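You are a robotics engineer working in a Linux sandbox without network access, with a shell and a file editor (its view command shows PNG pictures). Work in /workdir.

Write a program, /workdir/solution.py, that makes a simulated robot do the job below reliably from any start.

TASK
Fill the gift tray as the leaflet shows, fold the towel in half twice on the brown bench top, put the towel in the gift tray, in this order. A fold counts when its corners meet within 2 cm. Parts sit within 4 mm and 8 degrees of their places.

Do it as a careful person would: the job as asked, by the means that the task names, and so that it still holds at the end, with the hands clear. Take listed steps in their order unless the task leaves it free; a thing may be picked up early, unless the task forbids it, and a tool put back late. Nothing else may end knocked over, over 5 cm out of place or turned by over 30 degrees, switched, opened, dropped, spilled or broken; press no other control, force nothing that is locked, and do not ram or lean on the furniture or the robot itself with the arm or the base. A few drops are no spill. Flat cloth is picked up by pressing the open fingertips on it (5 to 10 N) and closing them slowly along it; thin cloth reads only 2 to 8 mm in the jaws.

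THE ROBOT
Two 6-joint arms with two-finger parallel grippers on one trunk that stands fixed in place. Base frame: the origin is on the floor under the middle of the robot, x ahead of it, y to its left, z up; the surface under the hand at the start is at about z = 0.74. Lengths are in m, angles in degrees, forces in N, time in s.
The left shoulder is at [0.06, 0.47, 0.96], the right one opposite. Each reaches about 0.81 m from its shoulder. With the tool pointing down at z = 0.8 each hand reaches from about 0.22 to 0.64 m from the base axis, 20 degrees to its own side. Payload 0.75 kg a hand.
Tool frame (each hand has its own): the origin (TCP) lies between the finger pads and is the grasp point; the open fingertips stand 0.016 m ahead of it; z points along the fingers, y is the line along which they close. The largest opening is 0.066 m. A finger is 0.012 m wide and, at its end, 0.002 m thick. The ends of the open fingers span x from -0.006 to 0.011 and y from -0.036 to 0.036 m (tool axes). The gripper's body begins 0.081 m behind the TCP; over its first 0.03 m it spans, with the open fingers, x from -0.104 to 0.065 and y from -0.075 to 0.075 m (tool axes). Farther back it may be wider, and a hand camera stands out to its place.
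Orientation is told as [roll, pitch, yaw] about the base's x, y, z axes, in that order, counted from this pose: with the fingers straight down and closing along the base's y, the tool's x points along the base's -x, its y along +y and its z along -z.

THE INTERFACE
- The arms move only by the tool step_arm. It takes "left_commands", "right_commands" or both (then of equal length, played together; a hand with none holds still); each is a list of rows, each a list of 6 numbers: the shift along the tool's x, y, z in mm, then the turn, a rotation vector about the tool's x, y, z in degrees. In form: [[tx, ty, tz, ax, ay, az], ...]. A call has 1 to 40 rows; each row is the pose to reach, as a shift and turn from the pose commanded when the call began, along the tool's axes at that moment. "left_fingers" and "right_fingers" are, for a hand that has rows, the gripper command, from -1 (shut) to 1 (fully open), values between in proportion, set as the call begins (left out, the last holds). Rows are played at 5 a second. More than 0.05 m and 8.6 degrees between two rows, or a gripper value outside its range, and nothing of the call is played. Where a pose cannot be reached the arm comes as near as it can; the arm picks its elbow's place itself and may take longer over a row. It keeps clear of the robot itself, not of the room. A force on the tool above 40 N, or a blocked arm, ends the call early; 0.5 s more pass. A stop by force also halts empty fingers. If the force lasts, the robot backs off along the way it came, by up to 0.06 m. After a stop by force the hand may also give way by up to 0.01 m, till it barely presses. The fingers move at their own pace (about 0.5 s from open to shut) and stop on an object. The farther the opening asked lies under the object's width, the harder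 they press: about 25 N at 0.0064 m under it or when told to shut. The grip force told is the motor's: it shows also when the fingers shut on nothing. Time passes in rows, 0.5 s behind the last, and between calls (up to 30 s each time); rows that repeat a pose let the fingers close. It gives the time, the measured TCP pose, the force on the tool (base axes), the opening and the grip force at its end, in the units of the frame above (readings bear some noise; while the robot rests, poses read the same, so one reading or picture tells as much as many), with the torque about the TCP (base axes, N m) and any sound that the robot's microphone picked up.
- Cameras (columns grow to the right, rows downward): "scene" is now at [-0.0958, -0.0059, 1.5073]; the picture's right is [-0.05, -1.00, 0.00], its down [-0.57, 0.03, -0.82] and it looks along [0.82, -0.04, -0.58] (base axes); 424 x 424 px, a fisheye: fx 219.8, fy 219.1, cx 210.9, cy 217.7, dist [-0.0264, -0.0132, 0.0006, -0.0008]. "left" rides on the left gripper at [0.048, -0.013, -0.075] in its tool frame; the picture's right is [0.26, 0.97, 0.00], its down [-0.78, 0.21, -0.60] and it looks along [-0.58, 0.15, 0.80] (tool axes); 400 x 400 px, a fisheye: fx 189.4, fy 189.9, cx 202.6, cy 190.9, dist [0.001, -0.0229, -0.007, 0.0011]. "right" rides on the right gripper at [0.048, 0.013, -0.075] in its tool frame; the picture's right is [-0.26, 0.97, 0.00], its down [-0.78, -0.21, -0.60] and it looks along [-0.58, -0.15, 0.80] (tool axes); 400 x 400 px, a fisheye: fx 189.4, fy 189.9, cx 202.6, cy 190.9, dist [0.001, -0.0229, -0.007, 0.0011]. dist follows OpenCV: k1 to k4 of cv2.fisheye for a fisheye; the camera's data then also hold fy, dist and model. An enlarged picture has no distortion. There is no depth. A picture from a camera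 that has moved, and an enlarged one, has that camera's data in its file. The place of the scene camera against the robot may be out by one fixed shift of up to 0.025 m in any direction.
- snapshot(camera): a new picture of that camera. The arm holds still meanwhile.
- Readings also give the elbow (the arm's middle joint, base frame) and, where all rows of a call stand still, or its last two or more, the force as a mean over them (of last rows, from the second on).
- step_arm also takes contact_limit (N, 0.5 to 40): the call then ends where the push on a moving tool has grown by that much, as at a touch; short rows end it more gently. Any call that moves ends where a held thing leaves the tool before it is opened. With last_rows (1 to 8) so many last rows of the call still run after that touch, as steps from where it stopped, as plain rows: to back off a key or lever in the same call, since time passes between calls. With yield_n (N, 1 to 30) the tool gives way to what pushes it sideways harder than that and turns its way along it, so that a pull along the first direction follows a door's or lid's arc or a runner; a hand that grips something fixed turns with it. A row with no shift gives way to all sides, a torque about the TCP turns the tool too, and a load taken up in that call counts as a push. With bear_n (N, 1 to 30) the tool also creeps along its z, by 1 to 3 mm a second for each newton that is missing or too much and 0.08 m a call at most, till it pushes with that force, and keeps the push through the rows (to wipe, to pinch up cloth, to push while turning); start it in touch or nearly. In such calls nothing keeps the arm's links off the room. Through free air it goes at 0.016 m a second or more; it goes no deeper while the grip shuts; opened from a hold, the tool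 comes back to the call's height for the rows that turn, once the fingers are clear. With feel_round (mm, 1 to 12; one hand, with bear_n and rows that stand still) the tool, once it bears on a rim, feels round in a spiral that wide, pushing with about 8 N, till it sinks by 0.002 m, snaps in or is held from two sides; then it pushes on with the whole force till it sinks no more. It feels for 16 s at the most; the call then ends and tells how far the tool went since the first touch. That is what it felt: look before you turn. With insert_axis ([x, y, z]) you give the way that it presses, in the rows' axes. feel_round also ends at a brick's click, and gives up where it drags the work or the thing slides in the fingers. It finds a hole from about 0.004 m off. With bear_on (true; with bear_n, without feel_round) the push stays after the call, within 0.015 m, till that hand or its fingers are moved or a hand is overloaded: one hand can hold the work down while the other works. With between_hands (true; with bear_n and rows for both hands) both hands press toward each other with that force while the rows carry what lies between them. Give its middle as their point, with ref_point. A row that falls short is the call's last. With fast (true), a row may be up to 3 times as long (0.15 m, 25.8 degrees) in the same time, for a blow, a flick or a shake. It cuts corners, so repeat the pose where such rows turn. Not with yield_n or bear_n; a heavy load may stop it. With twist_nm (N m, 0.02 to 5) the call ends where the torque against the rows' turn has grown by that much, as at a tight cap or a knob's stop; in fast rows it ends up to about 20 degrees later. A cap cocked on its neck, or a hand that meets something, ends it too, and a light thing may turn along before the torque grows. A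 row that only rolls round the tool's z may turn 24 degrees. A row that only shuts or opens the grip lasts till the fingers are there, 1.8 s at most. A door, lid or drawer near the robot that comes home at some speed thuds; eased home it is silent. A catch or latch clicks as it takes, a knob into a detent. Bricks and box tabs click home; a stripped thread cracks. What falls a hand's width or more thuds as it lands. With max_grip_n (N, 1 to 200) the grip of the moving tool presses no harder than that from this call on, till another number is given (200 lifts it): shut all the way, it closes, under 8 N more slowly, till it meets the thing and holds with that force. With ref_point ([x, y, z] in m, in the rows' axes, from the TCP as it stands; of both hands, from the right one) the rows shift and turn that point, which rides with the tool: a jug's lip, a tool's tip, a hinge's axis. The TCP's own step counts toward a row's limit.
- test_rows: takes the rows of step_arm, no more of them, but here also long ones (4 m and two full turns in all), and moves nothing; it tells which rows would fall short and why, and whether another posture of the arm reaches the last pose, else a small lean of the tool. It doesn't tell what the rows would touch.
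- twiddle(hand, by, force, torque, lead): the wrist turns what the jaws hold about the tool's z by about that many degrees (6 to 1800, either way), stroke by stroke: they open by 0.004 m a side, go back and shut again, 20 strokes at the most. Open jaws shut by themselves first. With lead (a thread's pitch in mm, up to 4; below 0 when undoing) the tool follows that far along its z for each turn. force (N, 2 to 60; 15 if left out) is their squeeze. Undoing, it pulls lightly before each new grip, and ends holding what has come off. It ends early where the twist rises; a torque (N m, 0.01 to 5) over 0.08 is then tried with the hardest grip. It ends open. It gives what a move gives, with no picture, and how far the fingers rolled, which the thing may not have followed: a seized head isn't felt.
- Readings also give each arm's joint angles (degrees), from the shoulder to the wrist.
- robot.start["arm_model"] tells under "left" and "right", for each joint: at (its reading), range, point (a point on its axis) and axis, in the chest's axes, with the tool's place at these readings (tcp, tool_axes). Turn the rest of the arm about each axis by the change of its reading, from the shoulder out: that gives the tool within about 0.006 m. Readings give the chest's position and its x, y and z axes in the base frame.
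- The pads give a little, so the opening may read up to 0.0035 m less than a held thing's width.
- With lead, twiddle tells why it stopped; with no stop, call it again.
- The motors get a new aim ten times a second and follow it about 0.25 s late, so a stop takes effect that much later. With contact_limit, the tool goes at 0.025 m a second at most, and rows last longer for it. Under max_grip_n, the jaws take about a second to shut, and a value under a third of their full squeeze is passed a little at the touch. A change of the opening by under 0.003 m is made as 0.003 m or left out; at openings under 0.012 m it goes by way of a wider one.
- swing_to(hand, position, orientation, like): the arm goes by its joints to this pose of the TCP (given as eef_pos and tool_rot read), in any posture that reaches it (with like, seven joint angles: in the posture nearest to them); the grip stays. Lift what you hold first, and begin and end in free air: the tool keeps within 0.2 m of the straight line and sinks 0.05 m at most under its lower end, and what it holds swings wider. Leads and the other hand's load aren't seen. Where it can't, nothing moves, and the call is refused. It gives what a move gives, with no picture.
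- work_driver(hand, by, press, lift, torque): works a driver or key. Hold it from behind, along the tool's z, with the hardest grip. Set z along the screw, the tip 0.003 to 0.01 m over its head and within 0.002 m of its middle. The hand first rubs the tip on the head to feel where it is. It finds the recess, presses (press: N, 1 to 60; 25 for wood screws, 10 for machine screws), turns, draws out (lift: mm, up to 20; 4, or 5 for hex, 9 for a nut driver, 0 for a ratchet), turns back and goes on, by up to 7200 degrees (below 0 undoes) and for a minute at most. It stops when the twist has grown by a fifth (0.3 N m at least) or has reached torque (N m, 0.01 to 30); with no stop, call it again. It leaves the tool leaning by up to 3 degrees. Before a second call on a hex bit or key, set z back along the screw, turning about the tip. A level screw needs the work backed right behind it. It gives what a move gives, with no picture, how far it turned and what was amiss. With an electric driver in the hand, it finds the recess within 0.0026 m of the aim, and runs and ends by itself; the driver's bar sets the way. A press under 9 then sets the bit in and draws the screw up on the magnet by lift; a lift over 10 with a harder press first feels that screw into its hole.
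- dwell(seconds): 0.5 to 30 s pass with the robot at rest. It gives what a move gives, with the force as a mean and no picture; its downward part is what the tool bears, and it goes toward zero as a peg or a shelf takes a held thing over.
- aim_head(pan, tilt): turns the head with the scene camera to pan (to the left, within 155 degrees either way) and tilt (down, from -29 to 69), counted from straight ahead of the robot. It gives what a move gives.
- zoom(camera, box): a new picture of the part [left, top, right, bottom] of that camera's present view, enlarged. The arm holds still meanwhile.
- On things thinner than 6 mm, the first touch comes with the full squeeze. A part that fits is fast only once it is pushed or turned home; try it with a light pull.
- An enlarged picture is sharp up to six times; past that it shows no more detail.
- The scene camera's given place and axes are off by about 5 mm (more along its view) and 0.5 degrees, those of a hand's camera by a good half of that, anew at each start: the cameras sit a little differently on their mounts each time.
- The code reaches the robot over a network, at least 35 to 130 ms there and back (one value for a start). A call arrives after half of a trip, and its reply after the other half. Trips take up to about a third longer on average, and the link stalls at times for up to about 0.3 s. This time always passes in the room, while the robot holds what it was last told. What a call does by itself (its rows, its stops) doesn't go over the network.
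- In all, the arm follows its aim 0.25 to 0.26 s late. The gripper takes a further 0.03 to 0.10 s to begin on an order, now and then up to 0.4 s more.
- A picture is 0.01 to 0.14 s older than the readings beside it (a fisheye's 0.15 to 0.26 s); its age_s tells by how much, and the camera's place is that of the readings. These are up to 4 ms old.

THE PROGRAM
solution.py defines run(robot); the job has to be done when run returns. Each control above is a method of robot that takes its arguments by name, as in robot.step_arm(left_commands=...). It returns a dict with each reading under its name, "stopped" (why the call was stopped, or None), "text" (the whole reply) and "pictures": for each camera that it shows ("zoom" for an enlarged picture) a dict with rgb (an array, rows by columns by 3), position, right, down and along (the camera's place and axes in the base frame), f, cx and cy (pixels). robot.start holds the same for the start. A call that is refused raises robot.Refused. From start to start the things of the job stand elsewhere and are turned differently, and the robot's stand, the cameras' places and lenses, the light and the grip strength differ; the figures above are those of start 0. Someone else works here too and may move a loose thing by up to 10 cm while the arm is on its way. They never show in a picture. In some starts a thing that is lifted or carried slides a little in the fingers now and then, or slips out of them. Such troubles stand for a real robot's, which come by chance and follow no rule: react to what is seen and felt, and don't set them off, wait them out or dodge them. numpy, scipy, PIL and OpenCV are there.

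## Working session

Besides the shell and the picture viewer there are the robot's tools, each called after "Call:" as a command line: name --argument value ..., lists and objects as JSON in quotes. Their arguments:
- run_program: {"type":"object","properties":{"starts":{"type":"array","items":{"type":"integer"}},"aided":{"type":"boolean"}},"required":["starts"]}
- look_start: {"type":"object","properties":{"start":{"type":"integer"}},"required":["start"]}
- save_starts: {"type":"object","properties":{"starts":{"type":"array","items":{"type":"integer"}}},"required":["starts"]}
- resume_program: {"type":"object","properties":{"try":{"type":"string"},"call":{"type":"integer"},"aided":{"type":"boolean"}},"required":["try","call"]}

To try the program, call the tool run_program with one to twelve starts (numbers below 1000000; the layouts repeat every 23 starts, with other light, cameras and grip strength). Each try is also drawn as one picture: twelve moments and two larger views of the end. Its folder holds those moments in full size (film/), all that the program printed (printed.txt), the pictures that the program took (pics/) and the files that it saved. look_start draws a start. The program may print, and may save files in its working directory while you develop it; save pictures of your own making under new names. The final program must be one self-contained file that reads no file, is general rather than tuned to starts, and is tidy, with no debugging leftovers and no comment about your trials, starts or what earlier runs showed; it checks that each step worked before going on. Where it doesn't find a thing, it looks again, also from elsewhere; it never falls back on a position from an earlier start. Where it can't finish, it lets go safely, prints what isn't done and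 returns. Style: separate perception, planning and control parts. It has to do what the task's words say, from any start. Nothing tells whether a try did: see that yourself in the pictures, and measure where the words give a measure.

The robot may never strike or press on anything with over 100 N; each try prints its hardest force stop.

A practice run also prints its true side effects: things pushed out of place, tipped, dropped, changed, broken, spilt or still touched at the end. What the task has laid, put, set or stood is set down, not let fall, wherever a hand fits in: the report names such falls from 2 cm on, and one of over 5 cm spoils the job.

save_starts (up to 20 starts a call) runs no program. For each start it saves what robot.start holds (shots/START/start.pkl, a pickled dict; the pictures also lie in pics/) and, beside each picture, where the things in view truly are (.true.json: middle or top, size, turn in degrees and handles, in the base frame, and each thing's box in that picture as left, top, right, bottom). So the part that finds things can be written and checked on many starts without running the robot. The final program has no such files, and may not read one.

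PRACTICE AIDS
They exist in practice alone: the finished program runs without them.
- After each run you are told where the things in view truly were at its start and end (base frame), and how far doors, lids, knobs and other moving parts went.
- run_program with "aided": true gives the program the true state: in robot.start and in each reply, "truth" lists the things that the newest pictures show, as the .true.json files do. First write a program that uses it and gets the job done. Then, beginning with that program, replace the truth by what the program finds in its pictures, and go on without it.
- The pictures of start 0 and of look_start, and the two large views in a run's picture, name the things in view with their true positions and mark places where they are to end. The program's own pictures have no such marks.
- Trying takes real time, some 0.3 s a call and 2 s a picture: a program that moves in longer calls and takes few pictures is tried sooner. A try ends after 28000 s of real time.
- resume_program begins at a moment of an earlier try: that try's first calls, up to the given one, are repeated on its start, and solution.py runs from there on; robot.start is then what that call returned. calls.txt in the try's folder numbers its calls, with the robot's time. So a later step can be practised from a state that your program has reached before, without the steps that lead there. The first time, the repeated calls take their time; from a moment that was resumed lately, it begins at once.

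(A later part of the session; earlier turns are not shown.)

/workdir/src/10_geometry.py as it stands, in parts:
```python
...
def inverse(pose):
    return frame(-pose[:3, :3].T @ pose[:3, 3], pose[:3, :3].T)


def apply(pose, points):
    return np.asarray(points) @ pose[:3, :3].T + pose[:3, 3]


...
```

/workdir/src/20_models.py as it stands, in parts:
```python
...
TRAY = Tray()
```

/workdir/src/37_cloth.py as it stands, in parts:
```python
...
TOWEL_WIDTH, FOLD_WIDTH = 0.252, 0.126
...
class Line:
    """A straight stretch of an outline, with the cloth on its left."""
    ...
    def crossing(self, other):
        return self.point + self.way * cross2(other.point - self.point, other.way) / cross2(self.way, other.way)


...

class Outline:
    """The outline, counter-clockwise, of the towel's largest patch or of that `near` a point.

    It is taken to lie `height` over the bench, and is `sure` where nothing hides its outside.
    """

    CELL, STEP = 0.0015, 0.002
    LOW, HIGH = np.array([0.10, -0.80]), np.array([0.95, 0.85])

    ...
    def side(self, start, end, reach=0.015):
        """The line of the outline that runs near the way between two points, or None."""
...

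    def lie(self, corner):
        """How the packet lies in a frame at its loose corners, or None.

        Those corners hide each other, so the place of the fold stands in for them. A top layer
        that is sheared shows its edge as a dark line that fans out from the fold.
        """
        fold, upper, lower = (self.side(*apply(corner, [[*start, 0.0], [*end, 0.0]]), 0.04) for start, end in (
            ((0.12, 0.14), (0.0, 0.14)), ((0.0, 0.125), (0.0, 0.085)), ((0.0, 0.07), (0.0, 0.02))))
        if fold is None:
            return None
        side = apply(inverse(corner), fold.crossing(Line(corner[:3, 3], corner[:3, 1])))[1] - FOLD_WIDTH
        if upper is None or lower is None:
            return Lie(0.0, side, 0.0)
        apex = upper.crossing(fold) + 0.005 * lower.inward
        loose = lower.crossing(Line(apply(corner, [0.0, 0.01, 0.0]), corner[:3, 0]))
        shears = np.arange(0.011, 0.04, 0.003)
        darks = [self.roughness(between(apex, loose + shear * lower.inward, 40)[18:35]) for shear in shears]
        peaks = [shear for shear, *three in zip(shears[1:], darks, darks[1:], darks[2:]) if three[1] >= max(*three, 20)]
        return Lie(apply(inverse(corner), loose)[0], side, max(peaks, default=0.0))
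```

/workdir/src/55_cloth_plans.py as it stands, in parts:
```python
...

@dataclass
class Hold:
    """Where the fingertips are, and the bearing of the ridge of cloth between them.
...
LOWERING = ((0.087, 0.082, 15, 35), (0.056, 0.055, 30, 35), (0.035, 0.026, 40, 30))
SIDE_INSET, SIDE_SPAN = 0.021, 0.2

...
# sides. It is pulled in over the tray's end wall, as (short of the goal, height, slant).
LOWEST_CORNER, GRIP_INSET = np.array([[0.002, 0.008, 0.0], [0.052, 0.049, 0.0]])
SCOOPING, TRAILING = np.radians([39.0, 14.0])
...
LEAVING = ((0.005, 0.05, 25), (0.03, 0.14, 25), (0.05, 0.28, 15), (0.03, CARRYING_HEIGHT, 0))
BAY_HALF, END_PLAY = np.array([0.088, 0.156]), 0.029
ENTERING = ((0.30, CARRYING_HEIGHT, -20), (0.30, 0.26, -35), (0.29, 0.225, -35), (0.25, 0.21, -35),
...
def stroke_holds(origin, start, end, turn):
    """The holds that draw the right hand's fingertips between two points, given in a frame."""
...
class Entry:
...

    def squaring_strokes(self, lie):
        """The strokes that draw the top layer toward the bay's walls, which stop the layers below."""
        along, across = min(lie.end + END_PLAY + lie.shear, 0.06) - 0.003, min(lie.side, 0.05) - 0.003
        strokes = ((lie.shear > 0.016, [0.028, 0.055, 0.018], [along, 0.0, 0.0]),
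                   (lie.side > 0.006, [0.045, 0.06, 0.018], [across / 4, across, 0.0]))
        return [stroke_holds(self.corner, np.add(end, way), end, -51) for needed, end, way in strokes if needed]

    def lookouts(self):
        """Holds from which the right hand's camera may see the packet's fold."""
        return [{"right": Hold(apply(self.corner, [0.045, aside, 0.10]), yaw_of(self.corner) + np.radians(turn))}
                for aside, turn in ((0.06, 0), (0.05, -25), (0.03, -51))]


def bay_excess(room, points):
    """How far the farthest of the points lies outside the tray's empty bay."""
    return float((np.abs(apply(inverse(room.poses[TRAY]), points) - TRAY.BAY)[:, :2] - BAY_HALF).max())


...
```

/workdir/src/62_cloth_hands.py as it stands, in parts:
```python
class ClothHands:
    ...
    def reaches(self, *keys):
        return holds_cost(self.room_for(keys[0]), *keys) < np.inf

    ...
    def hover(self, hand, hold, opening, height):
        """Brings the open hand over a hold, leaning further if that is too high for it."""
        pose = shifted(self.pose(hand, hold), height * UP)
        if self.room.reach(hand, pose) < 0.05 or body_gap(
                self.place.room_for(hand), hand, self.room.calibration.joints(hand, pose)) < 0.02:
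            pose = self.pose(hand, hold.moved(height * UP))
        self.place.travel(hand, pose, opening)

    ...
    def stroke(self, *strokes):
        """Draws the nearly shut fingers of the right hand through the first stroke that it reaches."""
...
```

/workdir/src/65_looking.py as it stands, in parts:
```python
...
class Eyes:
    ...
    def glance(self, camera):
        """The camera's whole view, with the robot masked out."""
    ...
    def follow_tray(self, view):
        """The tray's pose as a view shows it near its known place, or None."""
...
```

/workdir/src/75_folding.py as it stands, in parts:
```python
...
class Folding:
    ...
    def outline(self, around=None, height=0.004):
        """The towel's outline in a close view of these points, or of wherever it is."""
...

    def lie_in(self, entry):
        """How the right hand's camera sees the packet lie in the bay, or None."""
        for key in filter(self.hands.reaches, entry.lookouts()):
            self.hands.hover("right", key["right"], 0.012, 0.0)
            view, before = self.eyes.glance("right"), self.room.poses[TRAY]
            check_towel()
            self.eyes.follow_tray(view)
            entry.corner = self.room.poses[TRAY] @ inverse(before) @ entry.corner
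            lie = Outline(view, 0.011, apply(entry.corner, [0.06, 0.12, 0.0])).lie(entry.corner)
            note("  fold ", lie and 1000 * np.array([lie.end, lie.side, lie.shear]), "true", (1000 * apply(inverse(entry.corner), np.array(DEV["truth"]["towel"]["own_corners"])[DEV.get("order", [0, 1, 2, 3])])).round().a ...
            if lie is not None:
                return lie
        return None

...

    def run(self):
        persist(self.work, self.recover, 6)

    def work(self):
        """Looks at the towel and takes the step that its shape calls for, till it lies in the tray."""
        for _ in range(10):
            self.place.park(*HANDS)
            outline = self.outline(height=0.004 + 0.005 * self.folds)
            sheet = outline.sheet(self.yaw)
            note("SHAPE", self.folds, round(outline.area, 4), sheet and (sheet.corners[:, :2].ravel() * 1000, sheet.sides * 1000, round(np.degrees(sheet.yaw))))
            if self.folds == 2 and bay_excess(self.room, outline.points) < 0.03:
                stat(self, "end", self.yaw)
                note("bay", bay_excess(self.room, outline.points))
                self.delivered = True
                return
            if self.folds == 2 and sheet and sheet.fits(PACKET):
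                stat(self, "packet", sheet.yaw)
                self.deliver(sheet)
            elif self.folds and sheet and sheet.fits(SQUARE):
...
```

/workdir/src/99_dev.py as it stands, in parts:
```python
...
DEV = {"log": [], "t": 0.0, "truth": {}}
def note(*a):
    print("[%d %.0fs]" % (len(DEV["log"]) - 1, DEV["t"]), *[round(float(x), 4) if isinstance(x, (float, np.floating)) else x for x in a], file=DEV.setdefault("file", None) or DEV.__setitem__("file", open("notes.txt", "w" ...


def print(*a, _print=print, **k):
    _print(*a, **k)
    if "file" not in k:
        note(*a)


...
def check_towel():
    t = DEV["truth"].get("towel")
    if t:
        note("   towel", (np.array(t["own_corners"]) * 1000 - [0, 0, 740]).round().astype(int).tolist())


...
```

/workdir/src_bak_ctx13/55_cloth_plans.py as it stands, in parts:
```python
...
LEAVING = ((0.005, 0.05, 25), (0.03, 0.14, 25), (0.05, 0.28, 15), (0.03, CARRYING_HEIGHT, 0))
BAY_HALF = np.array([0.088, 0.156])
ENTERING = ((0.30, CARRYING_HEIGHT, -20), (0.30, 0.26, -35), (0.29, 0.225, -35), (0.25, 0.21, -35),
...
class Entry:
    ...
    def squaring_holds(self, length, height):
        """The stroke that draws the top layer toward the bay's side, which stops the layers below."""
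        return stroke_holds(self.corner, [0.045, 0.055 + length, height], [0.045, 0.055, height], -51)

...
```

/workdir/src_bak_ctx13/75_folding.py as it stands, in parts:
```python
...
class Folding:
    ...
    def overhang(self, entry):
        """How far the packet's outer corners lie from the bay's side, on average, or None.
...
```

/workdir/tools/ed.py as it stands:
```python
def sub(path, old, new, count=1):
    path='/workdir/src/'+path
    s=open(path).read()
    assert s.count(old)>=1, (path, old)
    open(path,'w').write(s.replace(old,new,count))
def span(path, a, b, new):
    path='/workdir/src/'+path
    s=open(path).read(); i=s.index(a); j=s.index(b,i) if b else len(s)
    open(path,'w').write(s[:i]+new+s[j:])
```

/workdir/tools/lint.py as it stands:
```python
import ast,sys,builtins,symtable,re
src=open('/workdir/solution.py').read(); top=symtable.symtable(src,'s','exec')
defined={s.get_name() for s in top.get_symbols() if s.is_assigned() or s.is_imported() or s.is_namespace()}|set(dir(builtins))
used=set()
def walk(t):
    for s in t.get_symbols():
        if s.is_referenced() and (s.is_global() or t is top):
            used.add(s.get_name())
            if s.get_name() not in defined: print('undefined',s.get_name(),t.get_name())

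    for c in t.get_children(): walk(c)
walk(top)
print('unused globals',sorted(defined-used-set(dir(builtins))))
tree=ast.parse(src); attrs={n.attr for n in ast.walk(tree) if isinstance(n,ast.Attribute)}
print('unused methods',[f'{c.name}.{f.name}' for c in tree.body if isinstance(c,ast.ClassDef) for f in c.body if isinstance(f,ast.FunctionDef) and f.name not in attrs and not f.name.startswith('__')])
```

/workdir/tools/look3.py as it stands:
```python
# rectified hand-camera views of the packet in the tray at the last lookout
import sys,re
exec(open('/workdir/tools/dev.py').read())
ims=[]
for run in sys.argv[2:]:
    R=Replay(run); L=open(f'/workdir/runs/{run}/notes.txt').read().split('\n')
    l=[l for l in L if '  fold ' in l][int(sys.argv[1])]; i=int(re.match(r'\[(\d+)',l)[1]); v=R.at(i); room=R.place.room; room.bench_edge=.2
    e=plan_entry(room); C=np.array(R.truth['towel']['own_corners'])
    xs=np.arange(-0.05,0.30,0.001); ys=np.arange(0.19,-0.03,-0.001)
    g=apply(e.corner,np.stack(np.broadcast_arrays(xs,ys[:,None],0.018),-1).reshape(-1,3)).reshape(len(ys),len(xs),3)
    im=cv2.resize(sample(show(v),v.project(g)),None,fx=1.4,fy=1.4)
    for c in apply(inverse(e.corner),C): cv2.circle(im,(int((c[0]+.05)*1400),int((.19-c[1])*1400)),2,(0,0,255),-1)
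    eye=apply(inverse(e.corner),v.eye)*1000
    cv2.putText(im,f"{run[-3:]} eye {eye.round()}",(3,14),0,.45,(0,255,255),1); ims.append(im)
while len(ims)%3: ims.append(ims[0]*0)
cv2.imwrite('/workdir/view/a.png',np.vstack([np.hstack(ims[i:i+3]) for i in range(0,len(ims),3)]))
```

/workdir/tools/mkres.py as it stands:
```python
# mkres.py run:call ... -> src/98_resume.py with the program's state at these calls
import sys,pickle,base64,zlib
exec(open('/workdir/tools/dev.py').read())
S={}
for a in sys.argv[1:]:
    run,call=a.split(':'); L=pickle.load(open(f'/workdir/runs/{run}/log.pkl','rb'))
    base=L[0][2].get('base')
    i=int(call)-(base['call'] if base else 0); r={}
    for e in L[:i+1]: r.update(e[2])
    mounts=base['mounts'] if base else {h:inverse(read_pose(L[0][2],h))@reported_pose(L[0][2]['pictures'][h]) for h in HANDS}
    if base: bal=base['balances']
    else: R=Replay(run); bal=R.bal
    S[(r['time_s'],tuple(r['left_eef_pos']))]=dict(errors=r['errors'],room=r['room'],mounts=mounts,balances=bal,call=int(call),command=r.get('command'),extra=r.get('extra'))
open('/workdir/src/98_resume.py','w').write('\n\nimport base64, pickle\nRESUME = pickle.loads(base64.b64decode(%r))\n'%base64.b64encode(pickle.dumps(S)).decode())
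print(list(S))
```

```bash
cd /workdir; grep -h "fold \|STAT\|SHAPE\|bay" runs/097_start100/notes.txt runs/098_start81/notes.txt | cut -c1-230; python3 tools/look3.py -1 097_start100 098_start81; cp view/a.png view/b.png; python3 tools/look3.py 1 097_start100 098_start81; python3 -c "
import cv2,numpy as np
a,b=cv2.imread('view/a.png'),cv2.imread('view/b.png'); cv2.imwrite('view/a.png',np.vstack([a,b])[:,:980])"
```

```text
[5 713s] STAT packet 25 c2 [399, -638, 7] c1 [26, 3, 37] c3 [-2, 10, 14] c4 [24, -8, 21] tips [[48, 34, 104]] [0.033, 0.0332] gaps [11, 10, 26, 31, 29, 25]
[8 719s]   fold  [-9.2 13.2 29. ] true [[19, 18, 37], [-7, 14, 7], [-9, 24, 14], [17, 6, 21]]
[17 742s]   fold  [-37.3  21.4   0. ] true [[-19, 28, 57], [-25, 23, 8], [-32, 33, 13], [-28, 13, 45]]
[23 757s]   fold  [-35.6  13.3   0. ] true [[-19, 16, 54], [-26, 23, 7], [-31, 32, 12], [-28, 2, 39]]
[29 771s] SHAPE 2 0.0309 (array([ 334.4, -543.5,  398.6, -677.4,  606.6, -552.5,  541.1, -457.3]), array([148.5, 242.6, 115.5, 223.9]), 27)
[30 771s] STAT end 25 c2 [380, -639, 7] c1 [6, -9, 53] c3 [-6, 7, 11] c4 [-3, -22, 37] tips [] [0.033, 0.0121] gaps [15, 10, 11, 30, 21, 22]
[30 771s] bay 0.0279
[5 889s] STAT packet -180 c2 [552, -231, 7] c1 [21, -16, 24] c3 [-8, -19, 7] c4 [1, -20, 18] tips [[46, 20, 104]] [0.0331, 0.0336] gaps [20, 21, 26, 9, 29, 20]
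[8 895s]   fold  [-8.8 26.5 32. ] true [[19, 16, 24], [-2, 32, 7], [-10, 13, 7], [-1, 12, 18]]
[17 923s]   fold  [-37.7  36.5   0. ] true [[-23, 26, 49], [-29, 42, 7], [-30, 19, 9], [-31, 22, 26]]
[23 939s]   fold  [-37.7  16.8   0. ] true [[-31, 11, 50], [-29, 33, 7], [-31, 13, 7], [-31, 13, 22]]
[29 958s] SHAPE 2 0.03 (array([ 603.8, -331.4,  628.4, -202.9,  357.5, -199. ,  373.7, -323.4]), array([130.8, 270.9, 125.4, 230.2]), 179)
[30 958s] STAT packet 179 c2 [580, -230, 6] c1 [-8, -23, 46] c3 [-1, -19, 7] c4 [-1, -21, 20] tips [] [0.0331, 0.0116] gaps [8, 19, 25, 2, 9, 21]
[37 981s] SHAPE 2 0.0314 (array([ 597.8, -381.1,  605.2, -258.8,  378.3, -179.3,  350.5, -318.2]), array([122.5, 240.4, 141.7, 255.2]), 163)
[38 981s] STAT odd -180 c2 [581, -267, 7] c1 [-2, -5, 56] c3 [1, -20, 18] c4 [-1, -14, 33] tips [] [0.0331, 0.0116] gaps [9, 20, 5, 6, 15, 14]
```

View /workdir/view/a.png

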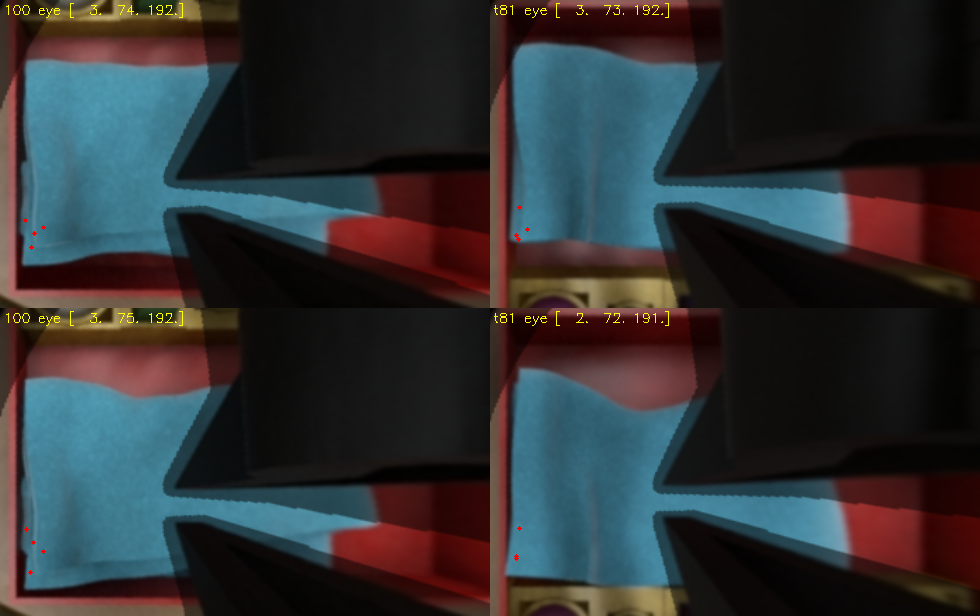

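```bash
cd /workdir && cat > /tmp/t7.py <<'EOF'
import re,glob,numpy as np
for d in sorted(glob.glob('/workdir/runs/09[2-6]*')):
    L=open(d+'/notes.txt').read(); S={}
    for m in re.finditer(r'STAT (\w+) (\S+) c2 \[(.*?)\] c1 \[(.*?)\] c3 \[(.*?)\] c4 \[(.*?)\] tips (.*?) \[(0\.\d+), (0\.\d+)\]',L):
        S[m[1]]=[np.array(eval(m[i])) for i in (4,5,6)]+[float(m[9]),int(m[2]),eval(m[7])]
    if not all(k in S for k in ('packet','scooped','in','end','land2')): continue
    f=lambda k:'%3d %3d %3d'%(S[k][0][0],S[k][2][0],S[k][1][0])
    print(d.split('/')[-1][-3:],'land2',f('land2'),'free',f('free'),'| pk',f('packet'),'y %3d %3d'%(S['packet'][0][1],S['packet'][2][1]),'| sc',f('scooped'),'z%3d'%S['scooped'][0][2],'op%4.1f'%(1000*S['scooped'][3]),'| l3',f('land3'),'| in',f('in'),'| end',f('end'),'turn',S['in'][4]-S['packet'][4])
EOF
python3 /tmp/t7.py
```

```text
t69 land2  23   8   0 free  15  10   0 | pk  12  10  -1 y  -7  -6 | sc  -7 -11   5 z 57 op10.7 | l3  15   6   4 | in  18  17  -3 | end  20  17  -5 turn 13
t72 land2  35  25   0 free  13   8  -1 | pk   9   9  -1 y   2 -13 | sc   1   5   3 z 49 op 9.0 | l3  20  26   7 | in   3   6   1 | end  11  22   3 turn 37
t74 land2  29   4   6 free  12   8   6 | pk   5  10   6 y  13  -6 | sc -13   1   0 z 50 op10.4 | l3  14  11   7 | in   2   6   3 | end   4   7   2 turn 102
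t76 land2  24  16  10 free  16   3   9 | pk   1   4   8 y   7  -6 | sc -17 -15   3 z 51 op11.2 | l3   3   4   7 | in  -5  -7   0 | end  -1  -4   2 turn -244
t78 land2  23  12   6 free  15   2   6 | pk   3   3   5 y   6  -2 | sc  -1  -7   7 z 53 op10.9 | l3  22  16  10 | in   5   3   5 | end   7   4   2 turn -67
t79 land2  39  27  -1 free  24  21  -2 | pk  15  20  -2 y -12 -27 | sc   3   1   1 z 59 op 8.8 | l3  16   5   7 | in  21  24   2 | end  22  21   2 turn 27
t81 land2  34  18  -1 free  25   9   0 | pk  25   9   0 y  -3  -6 | sc   1 -11   4 z 48 op 9.9 | l3  28  23  10 | in  21   1  -8 | end  22   3  -9 turn -248
t84 land2  25  13  -2 free  14   4  -4 | pk   2   6  -4 y  11  -5 | sc -10  -8  -3 z 50 op 9.5 | l3  16  12   5 | in   1  -2  -6 | end   5  -1  -6 turn -243
t86 land2  32  11   2 free  13   9   2 | pk  13  10   2 y  -6 -13 | sc   1  -4   7 z 52 op11.2 | l3  20  17   6 | in   7   9   8 | end   7   8   5 turn 30
t87 land2  31  16   2 free  23  11   2 | pk   7   9   1 y  -1 -10 | sc   5  -1   9 z 57 op10.8 | l3  21  23   7 | in  10  13  14 | end  11  10  11 turn -242
t88 land2  33  11   4 free  18   7   5 | pk  11   9   3 y   7 -10 | sc -11   1   3 z 53 op11.6 | l3  18  11   7 | in   2   3   2 | end   9   5   0 turn 121
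t89 land2  32  18   8 free  13   6   8 | pk  -4   4   6 y   5  -5 | sc -18 -10   6 z 47 op10.6 | l3   8   7  12 | in  -1   3   4 | end   2   6   1 turn 53
100 land2  26  12  -2 free  18  12  -2 | pk  10  12  -2 y   0 -11 | sc   3   0  -2 z 55 op 9.7 | l3  28  23   4 | in  26  24  -2 | end  26  27  -3 turn -46
103 land2  31  19   1 free  20   7   1 | pk   6   5   1 y   7  -3 | sc -11  -8   4 z 51 op12.2 | l3  14  18   7 | in   2   4  -3 | end   3   7  -1 turn 41
104 land2  27   2  -4 free  15  -2  -4 | pk  16  -2  -4 y   4  -6 | sc   4 -10  -2 z 48 op10.7 | l3  25  12   8 | in   5  -5  -1 | end   7  -5   0 turn -253
105 land2  33  21   1 free  14   4   1 | pk   1   2   0 y   9  -9 | sc  -8  -1  -1 z 50 op10.1 | l3  16  12  11 | in  -2  -3  -7 | end  -4  -3  -6 turn 87
106 land2  26  -4   1 free  17   5  -1 | pk   4   5  -1 y   5 -11 | sc -13   3   3 z 49 op11.3 | l3  10  10   6 | in   4   5   2 | end   5   6   2 turn 45
108 land2  26  20   3 free  10   6   3 | pk   5   8   3 y  11  -7 | sc -11 -12  -3 z 52 op 9.7 | l3  14   8   3 | in   6   7   3 | end   7   7   3 turn -55
113 land2  25  10   1 free   9   1   1 | pk   3   1   1 y   1  -4 | sc -19  -3   7 z 54 op10.6 | l3   7   6   9 | in   1   1   3 | end   3   3   4 turn 97
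114 land2  18   5   3 free  12   2   3 | pk   6   2   2 y  -1  -7 | sc  -9 -10   5 z 53 op12.2 | l3  20  18   7 | in   4   1   4 | end   5   2   3 turn 96
t93 land2  27   3   4 free  10   2   4 | pk   2   4   3 y  12  -8 | sc -11   5  -3 z 53 op 9.8 | l3  15  10   3 | in  -1   1   1 | end   0   2   1 turn 104
t94 land2  25   5   5 free  12  -4   4 | pk   0  -3   3 y   1   0 | sc -15  -5   7 z 55 op11.3 | l3   9   5  14 | in   0   0   3 | end   2   1   3 turn -244
t96 land2  23  10  -2 free  11   4  -3 | pk   1   3  -4 y   6  -8 | sc  -6  -9   0 z 52 op 9.4 | l3  20  16   6 | in   4   3  -1 | end   6   5   0 turn 60
t98 land2  21   3  -2 free  12   0  -2 | pk   3   1  -1 y   3  -1 | sc  -8 -12   3 z 53 op11.1 | l3  15  10   7 | in   5   2   9 | end   6   3   7 turn 99
```

```bash
cd /workdir && python3 - <<'EOF'
exec(open('tools/ed.py').read())
span('55_cloth_plans.py','    def squaring_strokes','    def lookouts','''    def squaring_holds(self, length):
        """The stroke that draws the top layer toward the bay's side, which stops the layers below."""
        return stroke_holds(self.corner, [0.045 + length / 4, 0.06 + length, 0.018], [0.045, 0.06, 0.018], -51)

''')
sub('55_cloth_plans.py','BAY_HALF, END_PLAY = np.array([0.088, 0.156]), 0.029','BAY_HALF = np.array([0.088, 0.156])')
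sub('55_cloth_plans.py','SIDE_INSET, SIDE_SPAN = 0.021, 0.2','SIDE_INSET, SIDE_SPAN = 0.016, 0.2')
sub('55_cloth_plans.py','np.array([[0.002, 0.008, 0.0], [0.052','np.array([[0.004, 0.008, 0.0], [0.052')
span('37_cloth.py','@dataclass\nclass Lie:','class Outline:','')
span('37_cloth.py','    def lie(self',None,'''    def overhang(self, corner):
        """How far a packet's loose side lies from the x of a frame at its loose corners, or None.

        The place of its fold tells that, as the corners themselves hide each other.
        """
        fold = self.side(*apply(corner, [[0.12, 0.14, 0.0], [0.0, 0.14, 0.0]]), 0.04)
        if fold is None:
            return None
        return apply(inverse(corner), fold.crossing(Line(corner[:3, 3], corner[:3, 1])))[1] - FOLD_WIDTH
''')
span('75_folding.py','    def lie_in(self','    def run(self','''    def sight_overhang(self, entry):
        """How far the right hand's camera sees the packet lie from the bay's side, or None."""
        for key in filter(self.hands.reaches, entry.lookouts()):
            self.hands.hover("right", key["right"], 0.012, 0.0)
            view, before = self.eyes.glance("right"), self.room.poses[TRAY]
            check_towel()
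            self.eyes.follow_tray(view)
            entry.corner = self.room.poses[TRAY] @ inverse(before) @ entry.corner
            gap = Outline(view, 0.011, apply(entry.corner, [0.06, 0.12, 0.0])).overhang(entry.corner)
            note("  fold ", gap, "true", (1000 * apply(inverse(entry.corner), np.array(DEV["truth"]["towel"]["own_corners"])[DEV.get("order", [0, 1, 2, 3])])).round().astype(int).tolist() if DEV["truth"].get("towel") else "")
            if gap is not None:
                return gap
        return None

    def square_up(self, entry):
        """Evens up the packet's loose corners against the side of the bay."""
        for _ in range(3):
            gap = self.sight_overhang(entry)
            if gap is None or gap < 0.006:
                return
            keys = entry.squaring_holds(min(gap, 0.05) - 0.003)
            if not self.hands.reaches(*keys):
                return
            self.hands.stroke(keys)

''')
sub('75_folding.py','bay_excess(self.room, outline.points) < 0.03:','bay_excess(self.room, outline.points) < 0.045:')
EOF
python3 tools/mkres.py 096_start100:359; sh build.sh; python3 tools/lint.py; cp -r src src_bak_ctx14a; python3 -c "
for l in range(23): print(l,[s for s in range(115,400) if s%23==l][:4],end='; ')"
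```

```text
[(713.1, (0.2757, 0.6158, 1.0648))]
3205 solution.py
undefined experiment run
unused globals ['Chain', 'check_folds', 'zlib']
unused methods []
0 [115, 138, 161, 184]; 1 [116, 139, 162, 185]; 2 [117, 140, 163, 186]; 3 [118, 141, 164, 187]; 4 [119, 142, 165, 188]; 5 [120, 143, 166, 189]; 6 [121, 144, 167, 190]; 7 [122, 145, 168, 191]; 8 [123, 146, 169, 192]; 9 [124, 147, 170, 193]; 10 [125, 148, 171, 194]; 11 [126, 149, 172, 195]; 12 [127, 150, 173, 196]; 13 [128, 151, 174, 197]; 14 [129, 152, 175, 198]; 15 [130, 153, 176, 199]; 16 [131, 154, 177, 200]; 17 [132, 155, 178, 201]; 18 [133, 156, 179, 202]; 19 [134, 157, 180, 203]; 20 [135, 158, 181, 204]; 21 [136, 159, 182, 205]; 22 [137, 160, 183, 206]; 
```

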